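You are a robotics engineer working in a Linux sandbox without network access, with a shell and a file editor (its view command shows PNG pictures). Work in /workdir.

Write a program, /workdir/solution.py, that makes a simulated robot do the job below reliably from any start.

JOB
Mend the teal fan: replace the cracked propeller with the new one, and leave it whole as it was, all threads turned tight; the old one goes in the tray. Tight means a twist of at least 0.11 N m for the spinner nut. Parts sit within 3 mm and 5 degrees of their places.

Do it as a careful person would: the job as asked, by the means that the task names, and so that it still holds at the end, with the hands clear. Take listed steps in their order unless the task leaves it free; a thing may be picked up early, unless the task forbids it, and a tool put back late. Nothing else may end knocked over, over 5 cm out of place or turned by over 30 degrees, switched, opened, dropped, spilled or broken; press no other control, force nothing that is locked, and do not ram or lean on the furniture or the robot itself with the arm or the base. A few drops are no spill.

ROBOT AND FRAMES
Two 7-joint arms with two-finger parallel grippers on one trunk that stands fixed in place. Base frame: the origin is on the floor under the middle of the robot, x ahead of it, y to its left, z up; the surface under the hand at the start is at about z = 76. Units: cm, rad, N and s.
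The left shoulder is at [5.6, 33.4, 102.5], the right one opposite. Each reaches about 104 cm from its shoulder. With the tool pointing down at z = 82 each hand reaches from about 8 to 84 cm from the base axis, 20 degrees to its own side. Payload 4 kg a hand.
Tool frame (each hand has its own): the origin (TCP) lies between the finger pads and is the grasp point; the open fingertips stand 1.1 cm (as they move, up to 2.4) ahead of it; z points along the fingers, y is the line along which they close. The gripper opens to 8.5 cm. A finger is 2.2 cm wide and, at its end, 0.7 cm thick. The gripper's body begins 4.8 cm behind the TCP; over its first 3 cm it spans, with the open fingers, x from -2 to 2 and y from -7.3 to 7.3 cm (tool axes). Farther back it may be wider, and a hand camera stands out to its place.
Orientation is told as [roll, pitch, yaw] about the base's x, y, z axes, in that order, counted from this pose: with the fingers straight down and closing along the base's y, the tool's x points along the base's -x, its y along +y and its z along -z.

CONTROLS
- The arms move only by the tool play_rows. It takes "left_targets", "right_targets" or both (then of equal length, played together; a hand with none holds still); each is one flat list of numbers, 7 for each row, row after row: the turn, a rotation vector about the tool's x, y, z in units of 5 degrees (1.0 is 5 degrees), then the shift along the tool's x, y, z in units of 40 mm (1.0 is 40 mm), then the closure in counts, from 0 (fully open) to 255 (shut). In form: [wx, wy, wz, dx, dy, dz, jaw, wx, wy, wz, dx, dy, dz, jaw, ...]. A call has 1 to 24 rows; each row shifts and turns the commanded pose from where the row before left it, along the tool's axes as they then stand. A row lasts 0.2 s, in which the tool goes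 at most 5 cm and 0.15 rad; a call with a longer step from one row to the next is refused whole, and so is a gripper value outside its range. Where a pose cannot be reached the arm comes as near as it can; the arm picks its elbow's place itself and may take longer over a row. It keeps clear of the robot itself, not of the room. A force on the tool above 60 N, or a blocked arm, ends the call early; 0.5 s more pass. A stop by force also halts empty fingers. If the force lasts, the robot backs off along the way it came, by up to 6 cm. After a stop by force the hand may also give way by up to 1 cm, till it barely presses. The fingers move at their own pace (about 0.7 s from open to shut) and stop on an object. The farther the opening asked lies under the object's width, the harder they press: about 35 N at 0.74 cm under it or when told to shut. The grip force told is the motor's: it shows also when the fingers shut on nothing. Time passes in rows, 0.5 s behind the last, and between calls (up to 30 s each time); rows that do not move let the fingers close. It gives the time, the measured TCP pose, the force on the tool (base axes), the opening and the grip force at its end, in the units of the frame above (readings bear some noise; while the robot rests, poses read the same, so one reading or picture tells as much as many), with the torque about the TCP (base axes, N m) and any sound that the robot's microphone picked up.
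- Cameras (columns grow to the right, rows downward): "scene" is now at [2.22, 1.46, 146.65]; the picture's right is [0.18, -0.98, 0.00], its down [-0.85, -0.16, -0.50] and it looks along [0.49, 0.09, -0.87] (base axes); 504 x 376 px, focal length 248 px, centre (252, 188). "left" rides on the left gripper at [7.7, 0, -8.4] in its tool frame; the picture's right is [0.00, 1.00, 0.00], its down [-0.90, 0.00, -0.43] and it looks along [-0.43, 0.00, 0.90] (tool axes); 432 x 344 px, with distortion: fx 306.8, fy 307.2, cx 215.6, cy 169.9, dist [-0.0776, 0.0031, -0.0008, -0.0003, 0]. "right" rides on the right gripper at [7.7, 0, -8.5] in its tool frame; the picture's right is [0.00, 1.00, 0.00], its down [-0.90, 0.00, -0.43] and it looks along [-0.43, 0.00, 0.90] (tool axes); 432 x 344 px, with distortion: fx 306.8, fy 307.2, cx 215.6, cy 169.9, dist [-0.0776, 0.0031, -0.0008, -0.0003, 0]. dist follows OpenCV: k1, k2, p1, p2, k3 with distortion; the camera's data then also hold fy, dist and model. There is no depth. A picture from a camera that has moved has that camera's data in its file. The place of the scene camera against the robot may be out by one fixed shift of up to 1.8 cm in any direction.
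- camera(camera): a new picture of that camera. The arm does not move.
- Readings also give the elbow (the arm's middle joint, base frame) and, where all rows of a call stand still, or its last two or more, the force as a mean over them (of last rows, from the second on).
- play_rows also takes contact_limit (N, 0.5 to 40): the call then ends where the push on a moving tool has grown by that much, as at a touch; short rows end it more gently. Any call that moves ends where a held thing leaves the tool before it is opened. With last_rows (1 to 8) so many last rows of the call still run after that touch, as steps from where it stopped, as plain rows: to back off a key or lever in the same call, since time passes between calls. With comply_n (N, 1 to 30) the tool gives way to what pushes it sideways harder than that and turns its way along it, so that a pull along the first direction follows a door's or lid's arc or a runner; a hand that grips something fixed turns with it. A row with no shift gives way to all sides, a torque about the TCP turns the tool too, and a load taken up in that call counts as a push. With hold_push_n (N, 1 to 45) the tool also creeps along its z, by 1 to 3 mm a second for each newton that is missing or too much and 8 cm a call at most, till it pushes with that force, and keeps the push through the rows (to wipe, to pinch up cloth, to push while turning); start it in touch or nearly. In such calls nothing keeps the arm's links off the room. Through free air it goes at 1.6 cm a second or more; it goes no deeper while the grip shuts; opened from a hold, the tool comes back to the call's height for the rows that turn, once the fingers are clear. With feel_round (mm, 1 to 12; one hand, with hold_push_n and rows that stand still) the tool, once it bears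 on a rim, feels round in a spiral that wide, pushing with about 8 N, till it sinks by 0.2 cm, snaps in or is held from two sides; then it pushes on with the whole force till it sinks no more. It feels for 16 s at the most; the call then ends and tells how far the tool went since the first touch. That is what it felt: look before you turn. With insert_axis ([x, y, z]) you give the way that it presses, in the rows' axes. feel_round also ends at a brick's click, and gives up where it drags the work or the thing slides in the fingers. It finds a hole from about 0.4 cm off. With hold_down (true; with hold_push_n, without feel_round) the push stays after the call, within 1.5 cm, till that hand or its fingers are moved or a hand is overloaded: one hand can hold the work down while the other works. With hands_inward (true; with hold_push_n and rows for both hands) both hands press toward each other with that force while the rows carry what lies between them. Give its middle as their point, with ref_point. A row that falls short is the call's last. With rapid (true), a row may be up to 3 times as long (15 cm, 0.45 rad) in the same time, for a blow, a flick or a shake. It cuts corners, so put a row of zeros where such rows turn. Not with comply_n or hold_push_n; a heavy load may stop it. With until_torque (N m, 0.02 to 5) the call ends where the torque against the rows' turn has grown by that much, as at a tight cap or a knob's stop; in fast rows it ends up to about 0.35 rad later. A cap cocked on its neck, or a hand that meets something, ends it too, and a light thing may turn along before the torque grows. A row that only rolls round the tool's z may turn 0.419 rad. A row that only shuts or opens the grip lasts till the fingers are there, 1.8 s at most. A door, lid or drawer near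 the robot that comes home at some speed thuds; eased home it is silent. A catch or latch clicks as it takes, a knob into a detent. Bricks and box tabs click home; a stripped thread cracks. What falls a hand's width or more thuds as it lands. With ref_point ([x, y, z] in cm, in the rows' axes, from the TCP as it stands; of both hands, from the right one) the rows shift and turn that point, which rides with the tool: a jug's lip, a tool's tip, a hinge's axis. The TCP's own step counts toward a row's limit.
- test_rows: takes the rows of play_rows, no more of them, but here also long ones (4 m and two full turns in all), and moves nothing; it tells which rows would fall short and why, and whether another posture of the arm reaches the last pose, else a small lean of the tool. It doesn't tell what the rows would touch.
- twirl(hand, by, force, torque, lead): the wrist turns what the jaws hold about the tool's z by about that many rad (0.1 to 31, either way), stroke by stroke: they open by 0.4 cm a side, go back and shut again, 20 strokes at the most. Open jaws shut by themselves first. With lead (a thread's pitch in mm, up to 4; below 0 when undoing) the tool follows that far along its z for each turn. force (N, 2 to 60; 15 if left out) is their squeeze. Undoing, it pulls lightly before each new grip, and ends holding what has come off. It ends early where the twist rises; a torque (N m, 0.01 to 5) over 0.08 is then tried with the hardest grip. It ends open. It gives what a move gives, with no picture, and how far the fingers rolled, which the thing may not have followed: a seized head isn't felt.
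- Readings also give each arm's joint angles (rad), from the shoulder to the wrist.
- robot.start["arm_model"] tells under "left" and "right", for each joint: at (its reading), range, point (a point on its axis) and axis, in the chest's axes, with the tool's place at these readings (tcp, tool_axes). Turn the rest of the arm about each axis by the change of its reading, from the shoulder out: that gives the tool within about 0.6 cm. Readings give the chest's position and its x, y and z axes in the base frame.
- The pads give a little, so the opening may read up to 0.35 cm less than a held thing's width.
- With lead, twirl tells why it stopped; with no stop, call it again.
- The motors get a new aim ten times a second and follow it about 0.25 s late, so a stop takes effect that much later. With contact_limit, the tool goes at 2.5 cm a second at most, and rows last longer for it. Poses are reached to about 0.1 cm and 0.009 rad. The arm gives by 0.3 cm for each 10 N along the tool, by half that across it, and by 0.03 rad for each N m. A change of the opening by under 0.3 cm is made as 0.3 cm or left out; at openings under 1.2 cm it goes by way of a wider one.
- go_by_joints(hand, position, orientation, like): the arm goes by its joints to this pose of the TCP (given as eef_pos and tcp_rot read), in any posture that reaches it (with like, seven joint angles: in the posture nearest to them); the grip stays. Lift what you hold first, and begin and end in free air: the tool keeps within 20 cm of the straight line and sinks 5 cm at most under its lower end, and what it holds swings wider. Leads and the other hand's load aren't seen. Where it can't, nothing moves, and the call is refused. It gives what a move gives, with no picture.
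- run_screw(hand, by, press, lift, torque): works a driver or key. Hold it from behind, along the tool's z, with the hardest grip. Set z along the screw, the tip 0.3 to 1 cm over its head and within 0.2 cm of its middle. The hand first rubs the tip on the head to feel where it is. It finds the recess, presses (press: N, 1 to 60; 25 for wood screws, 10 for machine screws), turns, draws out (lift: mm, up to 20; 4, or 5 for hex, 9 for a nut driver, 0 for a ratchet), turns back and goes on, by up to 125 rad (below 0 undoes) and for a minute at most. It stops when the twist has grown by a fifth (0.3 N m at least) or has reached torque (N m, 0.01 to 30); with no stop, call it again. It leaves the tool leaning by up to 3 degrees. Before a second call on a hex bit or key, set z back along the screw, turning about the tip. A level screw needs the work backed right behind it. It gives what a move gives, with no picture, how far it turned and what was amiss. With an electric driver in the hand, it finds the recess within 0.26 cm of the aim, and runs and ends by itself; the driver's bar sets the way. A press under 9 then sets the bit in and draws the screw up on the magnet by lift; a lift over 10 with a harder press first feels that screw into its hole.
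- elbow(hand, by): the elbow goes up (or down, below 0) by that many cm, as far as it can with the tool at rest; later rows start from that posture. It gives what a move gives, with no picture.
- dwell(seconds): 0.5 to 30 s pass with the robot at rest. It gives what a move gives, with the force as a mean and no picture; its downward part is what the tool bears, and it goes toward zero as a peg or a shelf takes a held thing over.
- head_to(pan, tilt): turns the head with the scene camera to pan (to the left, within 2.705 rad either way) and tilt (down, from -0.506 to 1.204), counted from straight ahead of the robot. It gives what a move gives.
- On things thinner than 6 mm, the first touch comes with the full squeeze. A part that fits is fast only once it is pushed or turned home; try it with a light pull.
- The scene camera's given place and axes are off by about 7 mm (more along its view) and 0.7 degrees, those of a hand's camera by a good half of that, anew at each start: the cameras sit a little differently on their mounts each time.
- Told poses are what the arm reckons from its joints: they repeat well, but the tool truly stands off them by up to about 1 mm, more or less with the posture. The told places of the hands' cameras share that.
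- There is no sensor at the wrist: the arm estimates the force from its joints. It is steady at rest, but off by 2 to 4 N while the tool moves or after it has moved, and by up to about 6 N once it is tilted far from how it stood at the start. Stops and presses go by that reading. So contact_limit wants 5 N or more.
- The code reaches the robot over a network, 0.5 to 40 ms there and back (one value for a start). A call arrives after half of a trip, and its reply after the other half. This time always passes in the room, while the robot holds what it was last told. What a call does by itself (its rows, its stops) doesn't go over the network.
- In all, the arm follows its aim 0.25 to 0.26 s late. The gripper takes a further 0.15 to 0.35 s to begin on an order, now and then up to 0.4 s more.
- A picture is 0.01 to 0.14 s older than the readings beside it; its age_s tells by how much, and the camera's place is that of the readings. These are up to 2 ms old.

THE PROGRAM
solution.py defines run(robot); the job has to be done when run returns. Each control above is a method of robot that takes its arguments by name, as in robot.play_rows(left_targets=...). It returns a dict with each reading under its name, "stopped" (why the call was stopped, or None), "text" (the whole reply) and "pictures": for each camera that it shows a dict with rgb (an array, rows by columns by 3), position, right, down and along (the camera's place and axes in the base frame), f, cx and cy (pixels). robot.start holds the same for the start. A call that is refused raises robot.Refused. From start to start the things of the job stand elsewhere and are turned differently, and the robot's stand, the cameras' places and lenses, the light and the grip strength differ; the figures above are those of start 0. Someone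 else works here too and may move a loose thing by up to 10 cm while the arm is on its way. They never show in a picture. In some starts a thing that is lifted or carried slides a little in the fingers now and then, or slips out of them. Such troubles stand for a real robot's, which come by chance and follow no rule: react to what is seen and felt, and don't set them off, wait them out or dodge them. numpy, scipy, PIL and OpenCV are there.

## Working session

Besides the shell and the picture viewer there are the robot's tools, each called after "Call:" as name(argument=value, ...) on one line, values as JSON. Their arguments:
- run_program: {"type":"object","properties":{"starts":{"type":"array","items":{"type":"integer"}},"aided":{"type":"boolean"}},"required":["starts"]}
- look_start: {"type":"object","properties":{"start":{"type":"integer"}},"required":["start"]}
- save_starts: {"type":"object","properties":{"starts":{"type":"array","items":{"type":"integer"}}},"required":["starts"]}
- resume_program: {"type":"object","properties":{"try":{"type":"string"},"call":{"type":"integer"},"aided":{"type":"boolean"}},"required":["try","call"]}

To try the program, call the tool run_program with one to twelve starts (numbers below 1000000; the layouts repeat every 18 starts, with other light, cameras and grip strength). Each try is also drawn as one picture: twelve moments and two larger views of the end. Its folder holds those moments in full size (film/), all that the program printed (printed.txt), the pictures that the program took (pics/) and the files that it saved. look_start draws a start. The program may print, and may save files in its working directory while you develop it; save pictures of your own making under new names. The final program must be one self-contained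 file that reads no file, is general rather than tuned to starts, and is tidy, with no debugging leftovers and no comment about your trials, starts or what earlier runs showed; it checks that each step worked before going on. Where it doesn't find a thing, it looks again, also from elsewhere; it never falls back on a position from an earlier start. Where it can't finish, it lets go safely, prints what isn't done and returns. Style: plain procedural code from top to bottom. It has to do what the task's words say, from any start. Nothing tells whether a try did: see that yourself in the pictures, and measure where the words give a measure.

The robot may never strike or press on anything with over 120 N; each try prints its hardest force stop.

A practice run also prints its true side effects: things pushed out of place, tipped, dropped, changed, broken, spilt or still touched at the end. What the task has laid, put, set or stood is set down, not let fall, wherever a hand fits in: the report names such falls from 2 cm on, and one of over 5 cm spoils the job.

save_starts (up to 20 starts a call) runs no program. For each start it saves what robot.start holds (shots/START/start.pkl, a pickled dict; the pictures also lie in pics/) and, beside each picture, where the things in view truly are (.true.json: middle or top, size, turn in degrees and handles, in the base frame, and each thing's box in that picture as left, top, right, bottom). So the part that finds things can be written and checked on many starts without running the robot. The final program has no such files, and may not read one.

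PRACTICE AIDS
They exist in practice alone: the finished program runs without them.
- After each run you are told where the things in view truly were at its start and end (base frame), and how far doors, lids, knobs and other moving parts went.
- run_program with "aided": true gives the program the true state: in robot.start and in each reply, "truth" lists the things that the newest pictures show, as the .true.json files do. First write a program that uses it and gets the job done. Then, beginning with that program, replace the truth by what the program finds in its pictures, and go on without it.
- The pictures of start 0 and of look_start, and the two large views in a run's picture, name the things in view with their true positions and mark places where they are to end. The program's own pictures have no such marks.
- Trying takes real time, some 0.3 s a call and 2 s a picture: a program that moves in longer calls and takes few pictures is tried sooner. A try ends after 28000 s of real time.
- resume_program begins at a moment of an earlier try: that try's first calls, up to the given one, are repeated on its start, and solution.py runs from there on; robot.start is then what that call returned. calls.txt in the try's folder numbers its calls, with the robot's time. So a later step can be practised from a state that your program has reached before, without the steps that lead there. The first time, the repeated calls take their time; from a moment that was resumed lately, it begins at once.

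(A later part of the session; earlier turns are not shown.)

Call:
run_program(starts=[65,66,67,68,69,70,71,72,73,74,75,76], aided=false)

```text
start 65: the program ran to its end; ended at 1275 s after 414 calls; force stops 0; side effects: none; picture: runs/034_start65/film.png
truly, at the start (base frame, cm): teal fan middle [39.1, -7.2, 84.8], turned -93.0 degrees; new propeller middle [37.6, -43.1, 77.5], turned 40.0 degrees; wire dome middle [39.1, -7.2, 94.5], turned -93.0 degrees; spinner nut middle [38.2, -7.2, 93.4], turned -93.0 degrees; push-on clip middle [50.9, -7.8, 93.3], turned -93.0 degrees; push-on clip middle [32.4, 4.2, 93.3], turned -93.0 degrees; push-on clip middle [31.3, -17.8, 93.3], turned -93.0 degrees; cracked propeller middle [38.1, -8.1, 90.7], turned -93.0 degrees; tray top [32.4, 19.5, 76.4], turned -92.0 degrees; tray middle [32.4, 19.5, 77.7], turned -92.0 degrees
truly, at the end (base frame, cm): teal fan middle [39.0, -7.3, 84.8], turned -93.0 degrees; new propeller middle [39.0, -6.9, 90.7], turned 26.0 degrees; wire dome middle [39.1, -7.3, 94.5], turned -93.0 degrees; push-on clip middle [50.8, -7.9, 93.3], turned -93.0 degrees; push-on clip middle [32.4, 4.1, 93.3], turned -93.0 degrees; push-on clip middle [31.2, -17.9, 93.3], turned 49.0 degrees; cracked propeller middle [32.4, 18.2, 77.9], turned -93.0 degrees; tray top [32.4, 19.5, 76.4], turned -92.0 degrees; new white capacitor middle [48.1, 53.7, 76.9], turned -70.0 degrees; test block lid middle [52.3, 30.0, 79.0], turned to -0.0 degrees (shut 0.0, open 100.0); new black capacitor middle [55.3, 56.9, 76.9], turned -20.0 degrees; quick-connect test block middle [53.0, 30.0, 78.1], turned -90.0 degrees; red motor lead middle [70.5, -44.7, 83.2]; capacitor meter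 middle [58.0, 65.0, 78.3], turned -90.0 degrees; fan head middle [76.9, -45.4, 86.1], turned to 0.1 degrees (shut 0.0, open 35.0); taped splice middle [66.4, -55.7, 76.5], turned -90.0 degrees
truly, parts that move: fan head turns from 0 (shut) to 35 (open) degrees: 0.1 at the start, 0.1 to 0.1 on the way, 0.1 at the end; test block lid turns from 0 (shut) to 100 (open) degrees: -0 at the start, -0 to -0 on the way, -0 at the end; fan rotor turns from 0 (shut) to 360 (open) degrees: -0 at the start, -0 to -0 on the way, -0 at the end
Setback: the right clip isn't where it was
The fan is mended.

start 66: the program ran to its end; ended at 1229 s after 389 calls; force stops 0; side effects: none; picture: runs/034_start66/film.png
truly, at the start (base frame, cm): teal fan middle [43.4, -18.4, 84.8], turned -80.0 degrees; new propeller middle [45.5, -48.7, 77.5], turned 44.0 degrees; wire dome middle [43.4, -18.4, 94.5], turned -80.0 degrees; push-on clip middle [55.0, -16.3, 93.3], turned -80.0 degrees; push-on clip middle [34.3, -8.9, 93.3], turned -80.0 degrees; push-on clip middle [38.2, -30.5, 93.3], turned -80.0 degrees; cracked propeller middle [42.7, -19.5, 90.7], turned -80.0 degrees; tray top [37.4, 9.8, 76.4], turned -94.0 degrees; teal fan leaflet middle [76.9, -5.6, 89.3], turned -90.0 degrees; test block lid middle [57.2, 20.0, 79.0], turned to -0.0 degrees (shut 0.0, open 100.0); quick-connect test block middle [58.0, 20.0, 78.1], turned -90.0 degrees; tray middle [37.4, 9.8, 77.7], turned -94.0 degrees
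truly, at the end (base frame, cm): teal fan middle [43.4, -18.4, 84.8], turned -80.0 degrees; new propeller middle [43.2, -18.0, 90.7], turned 38.0 degrees; wire dome middle [43.4, -18.5, 94.5], turned -80.0 degrees; push-on clip middle [55.0, -16.3, 93.3], turned -80.0 degrees; push-on clip middle [34.3, -8.8, 93.3], turned -80.0 degrees; push-on clip middle [38.1, -30.5, 93.3], turned -78.0 degrees; cracked propeller middle [37.6, 8.7, 77.9], turned -80.0 degrees; tray top [37.4, 9.8, 76.4], turned -94.0 degrees; new white capacitor middle [53.1, 43.7, 76.9], turned -70.0 degrees; new black capacitor middle [60.3, 46.9, 76.9], turned -20.0 degrees; capacitor meter middle [63.0, 55.0, 78.3], turned -90.0 degrees; red motor lead middle [75.5, -54.7, 83.2]; test block lid middle [57.2, 20.0, 79.0], turned to -0.0 degrees (shut 0.0, open 100.0); quick-connect test block middle [58.0, 20.0, 78.1], turned -90.0 degrees; taped splice middle [71.4, -65.7, 76.5], turned -90.0 degrees
truly, parts that move: test block lid turns from 0 (shut) to 100 (open) degrees: -0 at the start, -0 to -0 on the way, -0 at the end; fan head turns from 0 (shut) to 35 (open) degrees: 0.1 at the start, 0.1 to 0.1 on the way, 0.1 at the end; fan rotor turns from 0 (shut) to 360 (open) degrees: -0 at the start, -0 to -0 on the way, -0 at the end
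Setback: the spinner nut has slid in the fingers
The fan is mended.

start 67: the program ran to its end; ended at 1175 s after 369 calls; force stops 0; side effects: none; picture: runs/034_start67/film.png
truly, at the start (base frame, cm): teal fan middle [49.6, -10.9, 84.8], turned -86.0 degrees; new propeller middle [42.0, -40.5, 77.5], turned -49.0 degrees; wire dome middle [49.7, -10.9, 94.5], turned -86.0 degrees; spinner nut middle [48.7, -11.0, 93.4], turned -86.0 degrees; push-on clip middle [61.4, -10.2, 93.3], turned -86.0 degrees; push-on clip middle [41.7, -0.4, 93.3], turned -86.0 degrees; push-on clip middle [43.1, -22.4, 93.3], turned -86.0 degrees; cracked propeller middle [48.8, -12.0, 90.7], turned -86.0 degrees; tray top [37.2, 23.5, 76.4], turned -87.0 degrees; tray middle [37.2, 23.5, 77.7], turned -87.0 degrees; test block lid middle [57.2, 30.0, 79.0], turned to -0.0 degrees (shut 0.0, open 100.0); quick-connect test block middle [58.0, 30.0, 78.1], turned -90.0 degrees
truly, at the end (base frame, cm): teal fan middle [49.6, -10.9, 84.8], turned -86.0 degrees; new propeller middle [48.8, -12.0, 90.7], turned -88.0 degrees; wire dome middle [49.6, -11.0, 94.5], turned -86.0 degrees; push-on clip middle [61.4, -10.2, 93.3], turned -87.0 degrees; push-on clip middle [41.7, -0.4, 93.3], turned -87.0 degrees; push-on clip middle [43.1, -22.4, 93.3], turned -86.0 degrees; cracked propeller middle [37.4, 22.5, 77.9], turned -86.0 degrees; tray top [37.2, 23.5, 76.4], turned -87.0 degrees; new white capacitor middle [53.1, 53.7, 76.9], turned -70.0 degrees; test block lid middle [57.2, 30.0, 79.0], turned to -0.0 degrees (shut 0.0, open 100.0); new black capacitor middle [60.3, 56.9, 76.9], turned -20.0 degrees; quick-connect test block middle [58.0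, 30.0, 78.1], turned -90.0 degrees; tray middle [37.2, 23.5, 77.7], turned -87.0 degrees; red motor lead middle [75.5, -44.7, 83.2]; capacitor meter middle [63.0, 65.0, 78.3], turned -90.0 degrees; taped splice middle [71.4, -55.7, 76.5], turned -90.0 degrees
truly, parts that move: test block lid turns from 0 (shut) to 100 (open) degrees: -0 at the start, -0 to -0 on the way, -0 at the end; fan head turns from 0 (shut) to 35 (open) degrees: 0.1 at the start, 0.1 to 0.1 on the way, 0.1 at the end; fan rotor turns from 0 (shut) to 360 (open) degrees: -0 at the start, -0 to -0 on the way, -0 at the end
The fan is mended.

start 68: the program ran to its end; ended at 1179 s after 369 calls; force stops 0; side effects: none; picture: runs/034_start68/film.png
truly, at the start (base frame, cm): teal fan middle [43.6, -2.6, 84.8], turned -105.0 degrees; new propeller middle [37.3, -32.1, 77.5], turned -112.0 degrees; wire dome middle [43.6, -2.6, 94.5], turned -105.0 degrees; spinner nut middle [42.7, -2.4, 93.4], turned -105.0 degrees; push-on clip middle [55.0, -5.7, 93.3], turned -105.0 degrees; push-on clip middle [39.5, 9.9, 93.3], turned -105.0 degrees; push-on clip middle [33.7, -11.4, 93.3], turned -105.0 degrees; cracked propeller middle [42.5, -3.3, 90.7], turned -105.0 degrees; tray top [37.0, 28.6, 76.4], turned -94.0 degrees; tray middle [37.0, 28.6, 77.7], turned -94.0 degrees
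truly, at the end (base frame, cm): teal fan middle [43.6, -2.7, 84.8], turned -105.0 degrees; new propeller middle [42.5, -3.4, 90.7], turned -104.0 degrees; wire dome middle [43.7, -2.7, 94.5], turned -105.0 degrees; push-on clip middle [39.4, 9.8, 93.3], turned -108.0 degrees; push-on clip middle [33.8, -11.5, 93.3], turned -102.0 degrees; cracked propeller middle [37.0, 27.5, 77.9], turned -105.0 degrees; tray top [37.0, 28.6, 76.4], turned -94.0 degrees; test block lid middle [57.3, 35.0, 79.0], turned to -0.0 degrees (shut 0.0, open 100.0); new white capacitor middle [53.1, 58.7, 76.9], turned -70.0 degrees; quick-connect test block middle [58.0, 35.0, 78.1], turned -90.0 degrees; tray middle [37.0, 28.6, 77.7], turned -94.0 degrees; new black capacitor middle [60.3, 61.9, 76.9], turned -20.0 degrees; red motor lead middle [75.5, -39.7, 83.2]; taped splice middle [71.4, -50.7, 76.5], turned -90.0 degrees
truly, parts that move: test block lid turns from 0 (shut) to 100 (open) degrees: -0 at the start, -0 to -0 on the way, -0 at the end; fan head turns from 0 (shut) to 35 (open) degrees: 0.1 at the start, 0.1 to 0.1 on the way, 0.1 at the end; fan rotor turns from 0 (shut) to 360 (open) degrees: -0 at the start, -0 to -0 on the way, -0 at the end
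The fan is mended.

start 69: the program ran to its end; ended at 1180 s after 374 calls; force stops 0; side effects: none; picture: runs/034_start69/film.png
truly, at the start (base frame, cm): teal fan middle [51.6, -3.6, 84.8], turned -88.0 degrees; new propeller middle [46.7, -33.0, 77.5], turned -136.0 degrees; wire dome middle [51.6, -3.6, 94.5], turned -88.0 degrees; spinner nut middle [50.6, -3.7, 93.4], turned -88.0 degrees; push-on clip middle [63.3, -3.2, 93.3], turned -88.0 degrees; push-on clip middle [43.9, 7.1, 93.3], turned -88.0 degrees; push-on clip middle [44.7, -14.9, 93.3], turned -88.0 degrees; cracked propeller middle [50.7, -4.6, 90.7], turned -88.0 degrees; tray top [36.9, 26.6, 76.4], turned -87.0 degrees
truly, at the end (base frame, cm): teal fan middle [51.5, -3.7, 84.8], turned -89.0 degrees; new propeller middle [50.6, -4.7, 90.7], turned -88.0 degrees; wire dome middle [51.5, -3.6, 94.5], turned -89.0 degrees; push-on clip middle [63.3, -3.4, 93.3], turned -89.0 degrees; push-on clip middle [43.9, 7.2, 93.3], turned -89.0 degrees; push-on clip middle [44.5, -14.8, 93.3], turned -85.0 degrees; cracked propeller middle [37.0, 25.4, 77.9], turned -87.0 degrees; tray top [36.9, 26.6, 76.4], turned -87.0 degrees; test block lid middle [57.2, 35.0, 79.0], turned to -0.0 degrees (shut 0.0, open 100.0); new white capacitor middle [53.1, 58.7, 76.9], turned -70.0 degrees; quick-connect test block middle [58.0, 35.0, 78.1], turned -90.0 degrees; tray middle [36.9, 26.6, 77.7], turned -87.0 degrees; new black capacitor middle [60.3, 61.9, 76.9], turned -20.0 degrees; red motor lead middle [75.5, -39.7, 83.2]; taped splice middle [71.4, -50.7, 76.5], turned -90.0 degrees
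truly, parts that move: test block lid turns from 0 (shut) to 100 (open) degrees: -0 at the start, -0 to -0 on the way, -0 at the end; fan head turns from 0 (shut) to 35 (open) degrees: 0.1 at the start, 0.1 to 0.1 on the way, 0.1 at the end; fan rotor turns from 0 (shut) to 360 (open) degrees: -0 at the start, -0 to -0 on the way, -0 at the end
The fan is mended.

start 70: the program ran to its end; ended at 1276 s after 414 calls; force stops 0; side effects: none; picture: runs/034_start70/film.png
truly, at the start (base frame, cm): teal fan middle [42.9, -8.9, 84.8], turned -72.0 degrees; new propeller middle [34.4, -40.6, 77.5], turned -57.0 degrees; wire dome middle [42.9, -8.9, 94.5], turned -72.0 degrees; spinner nut middle [42.0, -9.2, 93.4], turned -72.0 degrees; push-on clip middle [54.1, -5.3, 93.3], turned -72.0 degrees; push-on clip middle [32.6, -0.7, 93.3], turned -72.0 degrees; push-on clip middle [39.4, -21.6, 93.3], turned -72.0 degrees; cracked propeller middle [42.3, -10.1, 90.7], turned -72.0 degrees; tray top [32.8, 22.5, 76.4], turned -83.0 degrees; tray middle [32.8, 22.5, 77.7], turned -83.0 degrees
truly, at the end (base frame, cm): teal fan middle [42.9, -9.0, 84.8], turned -72.0 degrees; new propeller middle [42.3, -10.2, 90.7], turned -77.0 degrees; wire dome middle [42.9, -9.0, 94.5], turned -72.0 degrees; push-on clip middle [32.6, -0.8, 93.3], turned -73.0 degrees; push-on clip middle [39.4, -21.7, 93.3], turned -68.0 degrees; cracked propeller middle [33.1, 21.6, 77.9], turned -72.0 degrees; tray top [32.8, 22.5, 76.4], turned -83.0 degrees; new white capacitor middle [48.1, 53.7, 76.9], turned -70.0 degrees; test block lid middle [52.3, 30.0, 79.0], turned to -0.0 degrees (shut 0.0, open 100.0); new black capacitor middle [55.3, 56.9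, 76.9], turned -20.0 degrees; quick-connect test block middle [53.0, 30.0, 78.1], turned -90.0 degrees; red motor lead middle [70.5, -44.7, 83.2]; capacitor meter middle [58.0, 65.0, 78.3], turned -90.0 degrees; taped splice middle [66.4, -55.7, 76.5], turned -90.0 degrees; fan head middle [76.9, -45.4, 86.1], turned to 0.1 degrees (shut 0.0, open 35.0); tray middle [32.8, 22.5, 77.7], turned -83.0 degrees
truly, parts that move: fan head turns from 0 (shut) to 35 (open) degrees: 0.1 at the start, 0.1 to 0.1 on the way, 0.1 at the end; test block lid turns from 0 (shut) to 100 (open) degrees: -0 at the start, -0 to -0 on the way, -0 at the end; fan rotor turns from 0 (shut) to 360 (open) degrees: -0 at the start, -0 to -0 on the way, -0 at the end
Setback: the spinner nut isn't where it was
The fan is mended.

start 71: the program ran to its end; ended at 1265 s after 409 calls; force stops 0; side effects: none; picture: runs/034_start71/film.png
truly, at the start (base frame, cm): teal fan middle [47.3, 0.5, 84.8], turned -102.0 degrees; new propeller middle [45.4, -33.4, 77.5], turned -42.0 degrees; wire dome middle [47.3, 0.5, 94.5], turned -102.0 degrees; spinner nut middle [46.4, 0.7, 93.4], turned -102.0 degrees; push-on clip middle [58.8, -1.8, 93.3], turned -102.0 degrees; push-on clip middle [42.3, 12.8, 93.3], turned -102.0 degrees; push-on clip middle [38.0, -8.8, 93.3], turned -102.0 degrees; cracked propeller middle [46.2, -0.2, 90.7], turned -102.0 degrees; tray top [37.5, 30.9, 76.4], turned -90.0 degrees; tray middle [37.5, 30.9, 77.7], turned -90.0 degrees; test block lid middle [57.2, 40.0, 79.0], turned to -0.0 degrees (shut 0.0, open 100.0); teal fan leaflet middle [76.5, 10.9, 89.3], turned -91.0 degrees
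truly, at the end (base frame, cm): teal fan middle [47.1, 0.5, 84.8], turned -103.0 degrees; new propeller middle [46.0, -0.3, 90.7], turned -103.0 degrees; wire dome middle [47.1, 0.4, 94.5], turned -103.0 degrees; push-on clip middle [58.6, -2.2, 93.3], turned -102.0 degrees; push-on clip middle [42.6, 12.8, 93.3], turned -103.0 degrees; push-on clip middle [37.5, -8.6, 93.3], turned -102.0 degrees; cracked propeller middle [37.2, 30.1, 77.9], turned -102.0 degrees; tray top [37.5, 30.9, 76.4], turned -90.0 degrees; test block lid middle [57.2, 40.0, 79.0], turned to -0.0 degrees (shut 0.0, open 100.0); quick-connect test block middle [58.0, 40.0, 78.1], turned -90.0 degrees; tray middle [37.5, 30.9, 77.7], turned -90.0 degrees; new white capacitor middle [53.1, 63.7, 76.9], turned -70.0 degrees; red motor lead middle [75.5, -34.7, 83.2]; new black capacitor middle [60.3, 66.9, 76.9], turned -20.0 degrees; taped splice middle [71.4, -45.7, 76.5], turned -90.0 degrees
truly, parts that move: test block lid turns from 0 (shut) to 100 (open) degrees: -0 at the start, -0 to -0 on the way, -0 at the end; fan head turns from 0 (shut) to 35 (open) degrees: 0.1 at the start, 0.1 to 0.1 on the way, 0.1 at the end; fan rotor turns from 0 (shut) to 360 (open) degrees: -0 at the start, -0 to -0 on the way, -0 at the end
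Setback: the spinner nut isn't where it was
The fan is mended.

start 72: the program ran to its end; ended at 1213 s after 387 calls; force stops 0; side effects: none; picture: runs/034_start72/film.png
truly, at the start (base frame, cm): teal fan middle [39.8, 3.8, 84.8], turned -83.0 degrees; new propeller middle [42.9, -23.9, 77.5], turned 28.0 degrees; wire dome middle [39.8, 3.8, 94.5], turned -83.0 degrees; push-on clip middle [51.4, 5.3, 93.3], turned -83.0 degrees; push-on clip middle [31.1, 13.7, 93.3], turned -83.0 degrees; push-on clip middle [34.0, -8.1, 93.3], turned -83.0 degrees; cracked propeller middle [39.0, 2.7, 90.7], turned -83.0 degrees; tray top [37.8, 34.9, 76.4], turned -88.0 degrees; tray middle [37.8, 34.9, 77.7], turned -88.0 degrees; test block lid middle [57.3, 40.0, 79.0], turned to -0.0 degrees (shut 0.0, open 100.0); quick-connect test block middle [58.0, 40.0, 78.1], turned -90.0 degrees; teal fan leaflet middle [76.0, 12.0, 89.3], turned -90.0 degrees
truly, at the end (base frame, cm): teal fan middle [39.7, 3.7, 84.8], turned -83.0 degrees; new propeller middle [39.6, 4.1, 90.7], turned 36.0 degrees; wire dome middle [39.8, 3.6, 94.5], turned -83.0 degrees; push-on clip middle [51.4, 5.1, 93.3], turned -83.0 degrees; push-on clip middle [31.2, 13.7, 93.3], turned -85.0 degrees; push-on clip middle [33.8, -8.1, 93.3], turned -80.0 degrees; cracked propeller middle [38.0, 33.9, 77.9], turned -83.0 degrees; tray top [37.8, 34.9, 76.4], turned -88.0 degrees; test block lid middle [57.3, 40.0, 79.0], turned to -0.0 degrees (shut 0.0, open 100.0); tray middle [37.8, 34.9, 77.7], turned -88.0 degrees; quick-connect test block middle [58.0, 40.0, 78.1], turned -90.0 degrees; new white capacitor middle [53.1, 63.7, 76.9], turned -70.0 degrees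; red motor lead middle [75.5, -34.7, 83.2]; new black capacitor middle [60.3, 66.9, 76.9], turned -20.0 degrees; taped splice middle [71.4, -45.7, 76.5], turned -90.0 degrees
truly, parts that move: test block lid turns from 0 (shut) to 100 (open) degrees: -0 at the start, -0 to -0 on the way, -0 at the end; fan head turns from 0 (shut) to 35 (open) degrees: 0.1 at the start, 0.1 to 0.1 on the way, 0.1 at the end; fan rotor turns from 0 (shut) to 360 (open) degrees: -0 at the start, -0 to -0 on the way, -0 at the end
Setback: the dome has slipped out of the fingers
The fan is mended.

start 73: the program ran to its end; ended at 1167 s after 367 calls; force stops 0; side effects: none; picture: runs/034_start73/film.png
truly, at the start (base frame, cm): teal fan middle [43.1, -18.6, 84.8], turned -87.0 degrees; new propeller middle [42.4, -47.3, 77.5], turned 136.0 degrees; wire dome middle [43.1, -18.6, 94.5], turned -87.0 degrees; push-on clip middle [54.8, -18.0, 93.3], turned -87.0 degrees; push-on clip middle [35.3, -7.9, 93.3], turned -87.0 degrees; push-on clip middle [36.3, -29.9, 93.3], turned -87.0 degrees; cracked propeller middle [42.2, -19.6, 90.7], turned -87.0 degrees; tray top [37.7, 12.3, 76.4], turned -95.0 degrees; teal fan leaflet middle [75.9, -5.5, 89.3], turned -88.0 degrees; test block lid middle [57.2, 20.0, 79.0], turned to -0.0 degrees (shut 0.0, open 100.0); quick-connect test block middle [58.0, 20.0, 78.1], turned -90.0 degrees; tray middle [37.7, 12.3, 77.7], turned -95.0 degrees
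truly, at the end (base frame, cm): teal fan middle [43.0, -18.6, 84.8], turned -88.0 degrees; new propeller middle [41.3, -18.2, 90.7], turned 152.0 degrees; wire dome middle [43.1, -18.6, 94.5], turned -88.0 degrees; push-on clip middle [54.8, -18.1, 93.3], turned -87.0 degrees; push-on clip middle [35.3, -7.9, 93.3], turned -88.0 degrees; push-on clip middle [36.2, -29.9, 93.3], turned -87.0 degrees; cracked propeller middle [37.8, 11.2, 77.9], turned -88.0 degrees; tray top [37.7, 12.3, 76.4], turned -95.0 degrees; new white capacitor middle [53.1, 43.7, 76.9], turned -70.0 degrees; new black capacitor middle [60.3, 46.9, 76.9], turned -20.0 degrees; capacitor meter middle [63.0, 55.0, 78.3], turned -90.0 degrees; red motor lead middle [75.5, -54.7, 83.2]; test block lid middle [57.2, 20.0, 79.0], turned to -0.0 degrees (shut 0.0, open 100.0); quick-connect test block middle [58.0, 20.0, 78.1], turned -90.0 degrees; taped splice middle [71.4, -65.7, 76.5], turned -90.0 degrees
truly, parts that move: test block lid turns from 0 (shut) to 100 (open) degrees: -0 at the start, -0 to -0 on the way, -0 at the end; fan head turns from 0 (shut) to 35 (open) degrees: 0.1 at the start, 0.1 to 0.1 on the way, 0.1 at the end; fan rotor turns from 0 (shut) to 360 (open) degrees: -0 at the start, -0 to -0 on the way, -0 at the end
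The fan is mended.

start 74: the program ran to its end; ended at 1159 s after 370 calls; force stops 0; side effects: none; picture: runs/034_start74/film.png
truly, at the start (base frame, cm): teal fan middle [40.5, -9.3, 84.8], turned -88.0 degrees; new propeller middle [36.7, -44.3, 77.5], turned 19.0 degrees; wire dome middle [40.5, -9.3, 94.5], turned -88.0 degrees; spinner nut middle [39.5, -9.3, 93.4], turned -88.0 degrees; push-on clip middle [52.2, -8.9, 93.3], turned -88.0 degrees; push-on clip middle [32.9, 1.5, 93.3], turned -88.0 degrees; push-on clip middle [33.5, -20.5, 93.3], turned -88.0 degrees; cracked propeller middle [39.6, -10.2, 90.7], turned -88.0 degrees; tray top [32.2, 20.5, 76.4], turned -85.0 degrees; tray middle [32.2, 20.5, 77.7], turned -85.0 degrees
truly, at the end (base frame, cm): teal fan middle [40.5, -9.3, 84.8], turned -88.0 degrees; new propeller middle [40.4, -8.8, 90.7], turned 32.0 degrees; wire dome middle [40.5, -9.3, 94.5], turned -88.0 degrees; push-on clip middle [52.2, -8.9, 93.3], turned -88.0 degrees; push-on clip middle [32.9, 1.5, 93.3], turned -88.0 degrees; push-on clip middle [33.5, -20.5, 93.3], turned -87.0 degrees; cracked propeller middle [32.2, 19.5, 77.9], turned -88.0 degrees; tray top [32.2, 20.5, 76.4], turned -85.0 degrees; new white capacitor middle [48.1, 53.7, 76.9], turned -70.0 degrees; test block lid middle [52.3, 30.0, 79.0], turned to -0.0 degrees (shut 0.0, open 100.0); new black capacitor middle [55.3, 56.9, 76.9], turned -20.0 degrees; quick-connect test block middle [53.0, 30.0, 78.1], turned -90.0 degrees; red motor lead middle [70.5, -44.7, 83.2]; capacitor meter middle [58.0, 65.0, 78.3], turned -90.0 degrees; taped splice middle [66.4, -55.7, 76.5], turned -90.0 degrees; fan head middle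 [76.9, -45.4, 86.1], turned to 0.1 degrees (shut 0.0, open 35.0)
truly, parts that move: fan head turns from 0 (shut) to 35 (open) degrees: 0.1 at the start, 0.1 to 0.1 on the way, 0.1 at the end; test block lid turns from 0 (shut) to 100 (open) degrees: -0 at the start, -0 to -0 on the way, -0 at the end; fan rotor turns from 0 (shut) to 360 (open) degrees: -0 at the start, -0 to -0 on the way, -0 at the end
The fan is mended.

start 75: the program ran to its end; ended at 1189 s after 380 calls; force stops 0; side effects: none; picture: runs/034_start75/film.png
truly, at the start (base frame, cm): teal fan middle [40.7, -15.8, 84.8], turned -83.0 degrees; new propeller middle [34.9, -46.8, 77.5], turned -146.0 degrees; wire dome middle [40.7, -15.8, 94.5], turned -83.0 degrees; push-on clip middle [52.4, -14.3, 93.3], turned -83.0 degrees; push-on clip middle [32.1, -5.8, 93.3], turned -83.0 degrees; push-on clip middle [34.9, -27.6, 93.3], turned -83.0 degrees; cracked propeller middle [39.9, -16.8, 90.7], turned -83.0 degrees; tray top [31.2, 19.6, 76.4], turned -89.0 degrees; teal fan leaflet middle [71.6, -1.6, 89.3], turned -90.0 degrees; test block lid middle [52.2, 25.0, 79.0], turned to -0.0 degrees (shut 0.0, open 100.0); quick-connect test block middle [53.0, 25.0, 78.1], turned -90.0 degrees; tray middle [31.2, 19.6, 77.7], turned -89.0 degrees
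truly, at the end (base frame, cm): teal fan middle [40.7, -15.8, 84.8], turned -83.0 degrees; new propeller middle [38.9, -15.6, 90.7], turned 156.0 degrees; wire dome middle [40.8, -15.8, 94.5], turned -83.0 degrees; push-on clip middle [52.4, -14.3, 93.3], turned -128.0 degrees; push-on clip middle [32.1, -5.8, 93.3], turned -84.0 degrees; push-on clip middle [34.9, -27.6, 93.3], turned -82.0 degrees; cracked propeller middle [31.4, 18.8, 77.9], turned -84.0 degrees; tray top [31.2, 19.6, 76.4], turned -89.0 degrees; new white capacitor middle [48.1, 48.7, 76.9], turned -70.0 degrees; meter test key middle [50.8, 60.0, 79.8], slid to -0.0 (shut 0.0, open 0.2); new black capacitor middle [55.3, 51.9, 76.9], turned -20.0 degrees; test block lid middle [52.2, 25.0, 79.0], turned to -0.0 degrees (shut 0.0, open 100.0); capacitor meter middle [58.0, 60.0, 78.3], turned -90.0 degrees; red motor lead middle [70.5, -49.7, 83.2]; quick-connect test block middle [53.0, 25.0, 78.1], turned -90.0 degrees; taped splice middle [66.4, -60.7, 76.5], turned -90.0 degrees
truly, parts that move: test block lid turns from 0 (shut) to 100 (open) degrees: -0 at the start, -0 to -0 on the way, -0 at the end; fan head turns from 0 (shut) to 35 (open) degrees: 0.1 at the start, 0.1 to 0.1 on the way, 0.1 at the end; fan rotor turns from 0 (shut) to 360 (open) degrees: -0 at the start, -0 to -0 on the way, -0 at the end; meter test key slides from 0 (shut) to 2 (open) mm: -0 at the start, -0 to -0 on the way, -0 at the end
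The fan is mended.

start 76: the program ran to its end; ended at 1159 s after 367 calls; force stops 0; side effects: none; picture: runs/034_start76/film.png
truly, at the start (base frame, cm): teal fan middle [46.5, 3.1, 84.8], turned -94.0 degrees; new propeller middle [40.3, -25.2, 77.5], turned -133.0 degrees; wire dome middle [46.5, 3.1, 94.5], turned -94.0 degrees; spinner nut middle [45.5, 3.2, 93.4], turned -94.0 degrees; push-on clip middle [58.2, 2.2, 93.3], turned -94.0 degrees; push-on clip middle [40.0, 14.6, 93.3], turned -94.0 degrees; push-on clip middle [38.4, -7.3, 93.3], turned -94.0 degrees; cracked propeller middle [45.5, 2.2, 90.7], turned -94.0 degrees; tray top [37.1, 30.4, 76.4], turned -95.0 degrees; tray middle [37.1, 30.4, 77.7], turned -95.0 degrees; test block lid middle [57.3, 40.0, 79.0], turned to -0.0 degrees (shut 0.0, open 100.0); quick-connect test block middle [58.0, 40.0, 78.1], turned -90.0 degrees
truly, at the end (base frame, cm): teal fan middle [46.5, 3.0, 84.8], turned -95.0 degrees; new propeller middle [45.4, 2.1, 90.7], turned -97.0 degrees; wire dome middle [46.5, 3.0, 94.5], turned -94.0 degrees; push-on clip middle [58.2, 2.1, 93.3], turned -94.0 degrees; push-on clip middle [40.1, 14.6, 93.3], turned -95.0 degrees; push-on clip middle [38.3, -7.3, 93.3], turned -94.0 degrees; cracked propeller middle [37.1, 29.4, 77.9], turned -95.0 degrees; tray top [37.1, 30.4, 76.4], turned -95.0 degrees; test block lid middle [57.3, 40.0, 79.0], turned to -0.0 degrees (shut 0.0, open 100.0); quick-connect test block middle [58.0, 40.0, 78.1], turned -90.0 degrees; tray middle [37.1, 30.4, 77.7], turned -95.0 degrees; new white capacitor middle [53.1, 63.7, 76.9], turned -70.0 degrees; red motor lead middle [75.5, -34.7, 83.2];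 new black capacitor middle [60.3, 66.9, 76.9], turned -20.0 degrees; taped splice middle [71.4, -45.7, 76.5], turned -90.0 degrees
truly, parts that move: test block lid turns from 0 (shut) to 100 (open) degrees: -0 at the start, -0 to -0 on the way, -0 at the end; fan head turns from 0 (shut) to 35 (open) degrees: 0.1 at the start, 0.1 to 0.1 on the way, 0.1 at the end; fan rotor turns from 0 (shut) to 360 (open) degrees: -0 at the start, -0 to -0 on the way, -0 at the end
The fan is mended.
```

View /workdir/runs/034_start68/film.png

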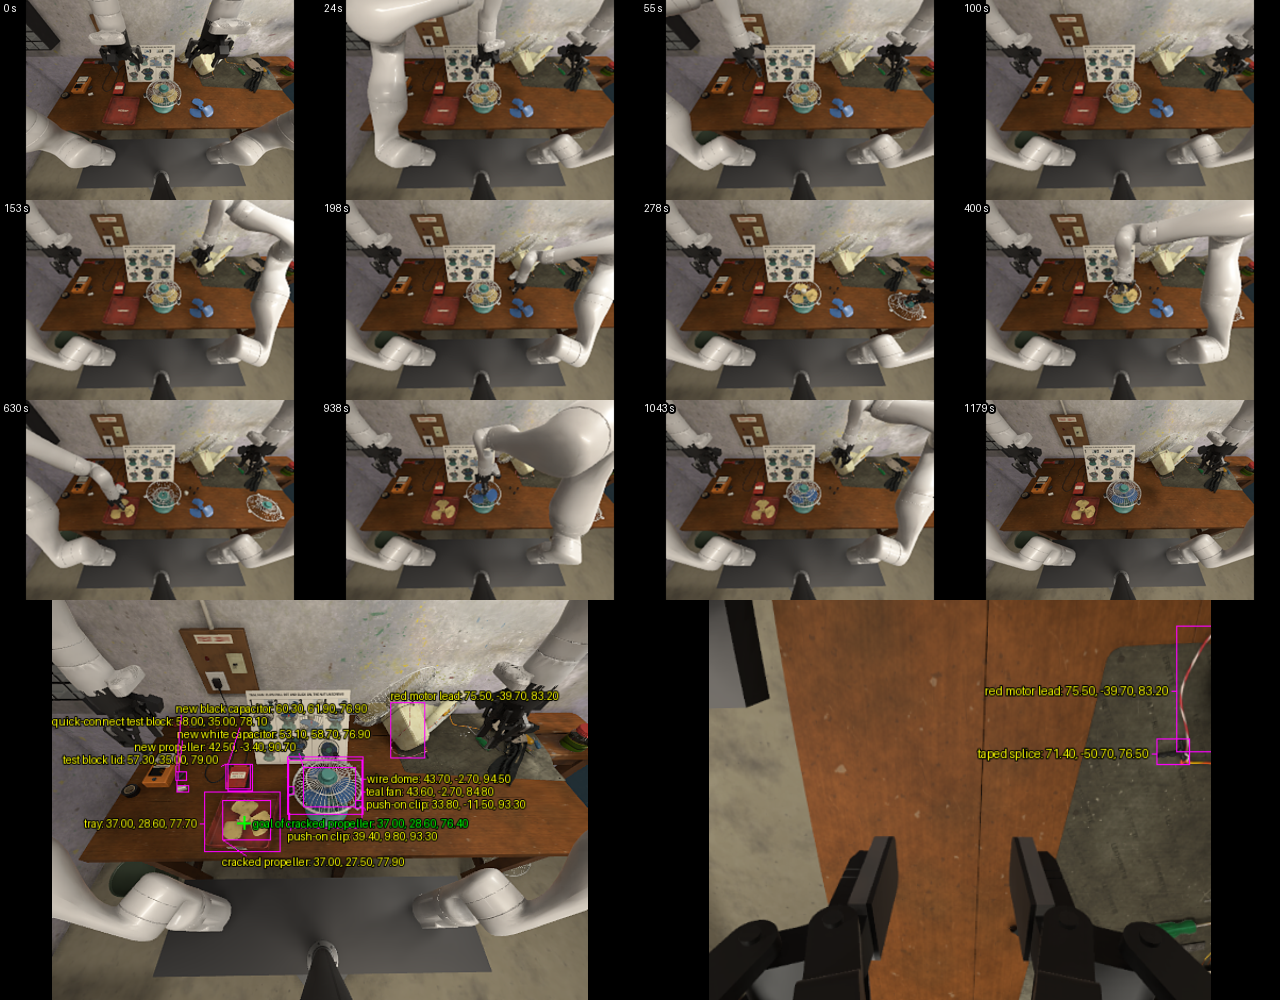

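```bash
cd /workdir/runs; ls 034_start68; ls 034_start68/pics | tail -6; grep -n -i "twirl" 034_start68/calls.txt | cut -c1-260 | tail -8; tail -5 034_start68/calls.txt | cut -c1-200
```

```text
calls.txt
film
film.png
pics
printed.txt
solution.py
401_right.json
401_right.png
411_right.json
411_right.png
414_right.json
414_right.png
160:160 560.2 s twirl
244:244 764.3 s twirl
246:246 801.5 s twirl
248:248 837.2 s twirl
250:250 884.6 s twirl
252:252 922.0 s twirl
254:254 937.5 s twirl
256:256 951.5 s twirl
365 1165.9 s camera
366 1170.8 s go_by_joints
367 1176.0 s go_by_joints
368 1177.5 s play_rows
369 1178.6 s play_rows
```

```bash
cd /workdir; cat > dev/endm.py <<'EOF'
import sys,glob,cv2,numpy as np,json,re
ims=[]
for d in sorted(glob.glob(f'runs/{sys.argv[1]}_start*'),key=lambda d:int(d.split('start')[1])):
    calls=[l.split() for l in open(d+'/calls.txt') if l[0].isdigit()]
    pics=sorted(glob.glob(d+'/pics/*_right.png'))
    f=pics[-1]
    im=cv2.imread(f); cv2.putText(im,d.split('start')[1]+' '+f.split('/')[-1],(4,16),0,.55,(0,255,255),2); ims.append(im)
while len(ims)%4: ims.append(ims[0]*0)
cv2.imwrite('v/end.png',np.vstack([np.hstack(ims[i:i+4]) for i in range(0,len(ims),4)]))
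EOF
python3 dev/endm.py 034; ls runs/034_start68/pics | wc -l; cat runs/034_start68/pics/414_right.json | head -c 600
```

```text
180
{"position": [49.64, -5.81, 114.98], "right": [-0.438, -0.8989, 0.0033], "down": [-0.8102, 0.3963, 0.4319], "along": [-0.3895, 0.1865, -0.9019], "f": 306.8, "cx": 215.6, "cy": 169.9, "fy": 307.2, "dist": [-0.0776, 0.0031, -0.0008, -0.0003, 0], "model": "radial", "age_s": 0.025}
```

View /workdir/v/end.png

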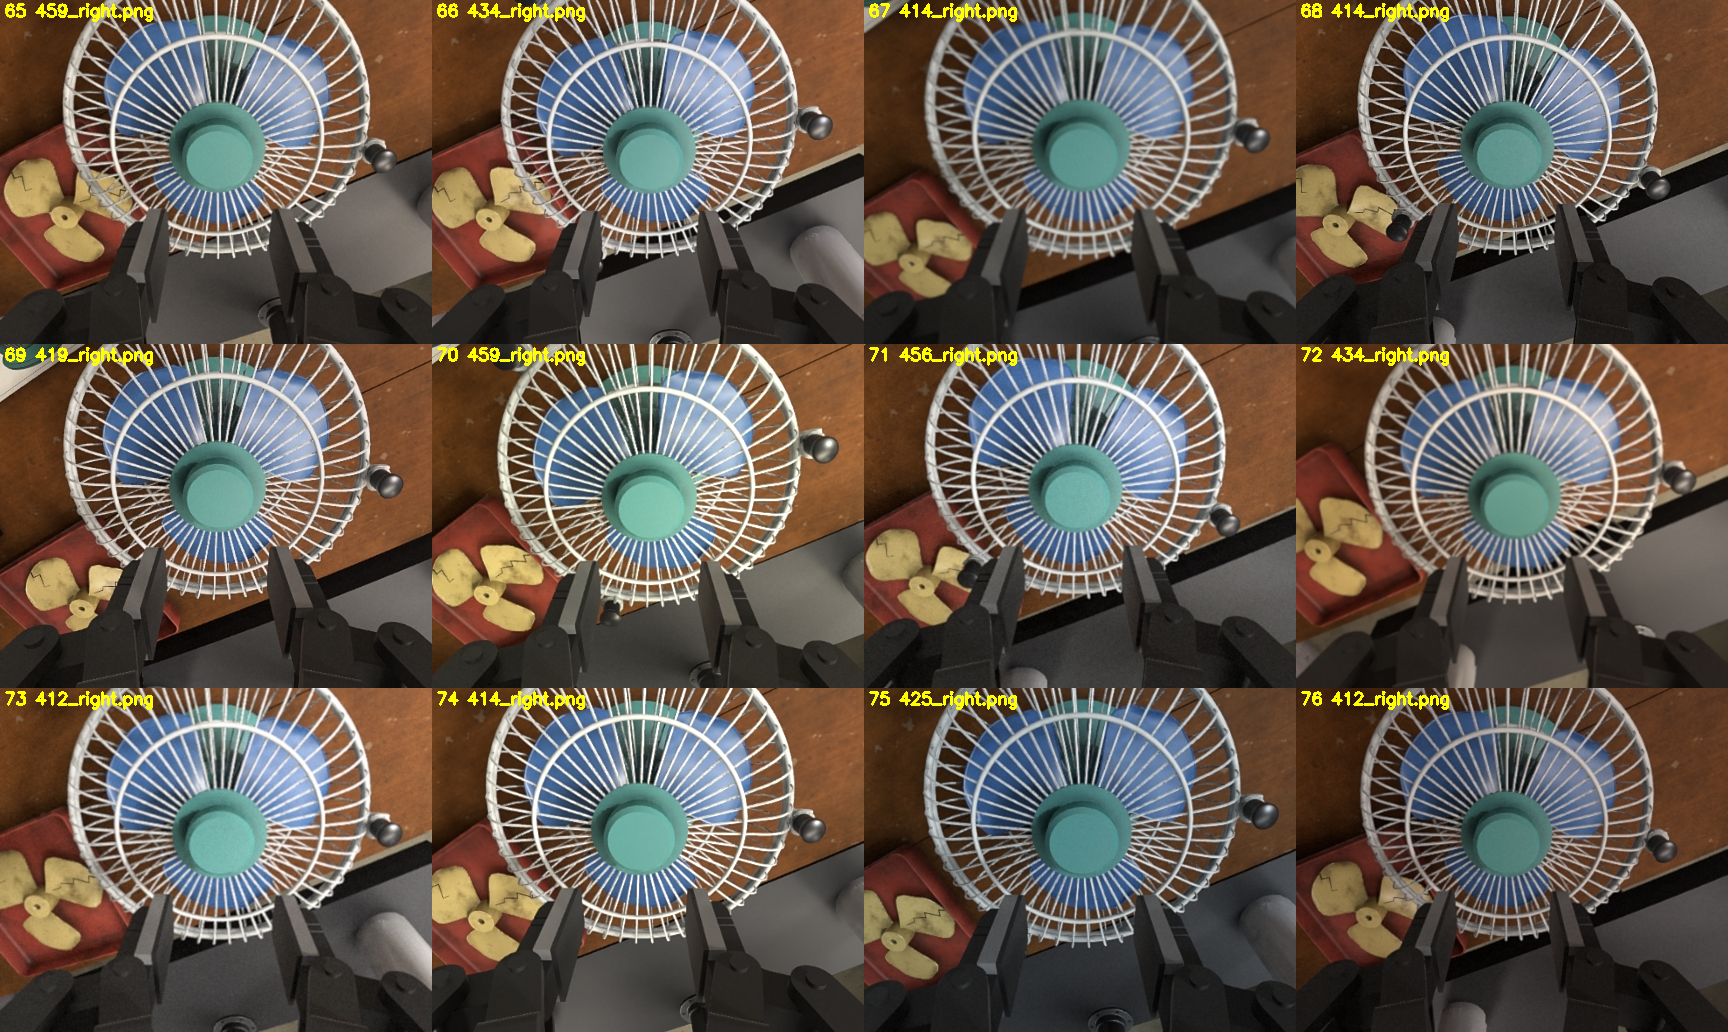

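```bash
cd /workdir; cat > dev/endm.py <<'EOF'
import sys,glob,cv2,numpy as np,json,re
ims=[];nuts=[]
for d in sorted(glob.glob(f'runs/{sys.argv[1]}_start*'),key=lambda d:int(d.split('start')[1])):
    calls=[l.split() for l in open(d+'/calls.txt') if l[0].isdigit()]
    pics=sorted(glob.glob(d+'/pics/*_right.png'))
    im=cv2.imread(pics[-2]); cv2.putText(im,d.split('start')[1],(4,16),0,.55,(0,255,255),2); ims.append(im)
    last=max(i for i,c in enumerate(calls) if c[-1]=='twirl')
    after=sum(c[-1]=='camera' for c in calls[last:])
    im=cv2.imread(pics[-after])[60:232,108:324].copy(); cv2.putText(im,d.split('start')[1],(4,16),0,.55,(0,255,255),2); nuts.append(im)
while len(ims)%4: ims.append(ims[0]*0)
while len(nuts)%8: nuts.append(nuts[0]*0)
cv2.imwrite('v/end.png',np.vstack([np.hstack(ims[i:i+4]) for i in range(0,len(ims),4)]+[np.hstack(nuts[i:i+8]) for i in range(0,len(nuts),8)]))
EOF
python3 dev/endm.py 034; grep -h "twirl" runs/030_start17/log.txt | tail -4 | cut -c1-420
```

```text
    [842s #259] twirl right [46.4, 0.64, 95.54] [0.002, -0.007, 0.524] w 4.9 F [-0.5, 3.9, 1.4] fingers rolled: 7.4 | strokes: 3 STOP=None
    [888s #261] twirl right [46.4, 0.7, 95.34] [0.01, -0.003, 2.548] w 4.9 F [1.6, 3.1, 0.9] fingers rolled: 7.4 | strokes: 4 STOP=None
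    [924s #263] twirl right [46.43, 0.67, 95.36] [0.005, -0.002, 1.431] w 4.9 F [-0.3, 2.7, -0.3] fingers rolled: 7.4 | strokes: 4 STOP=None
    [938s #265] twirl right [46.38, 0.6, 95.19] [-0.002, 0.005, 0.787] w 4.9 F [1.6, 0.4, 2.3] fingers rolled: 0.384 | strokes: 2 | stopped: the twist at the wrist rose to the torque asked for STOP=the twist at the wrist rose to the torqu
```

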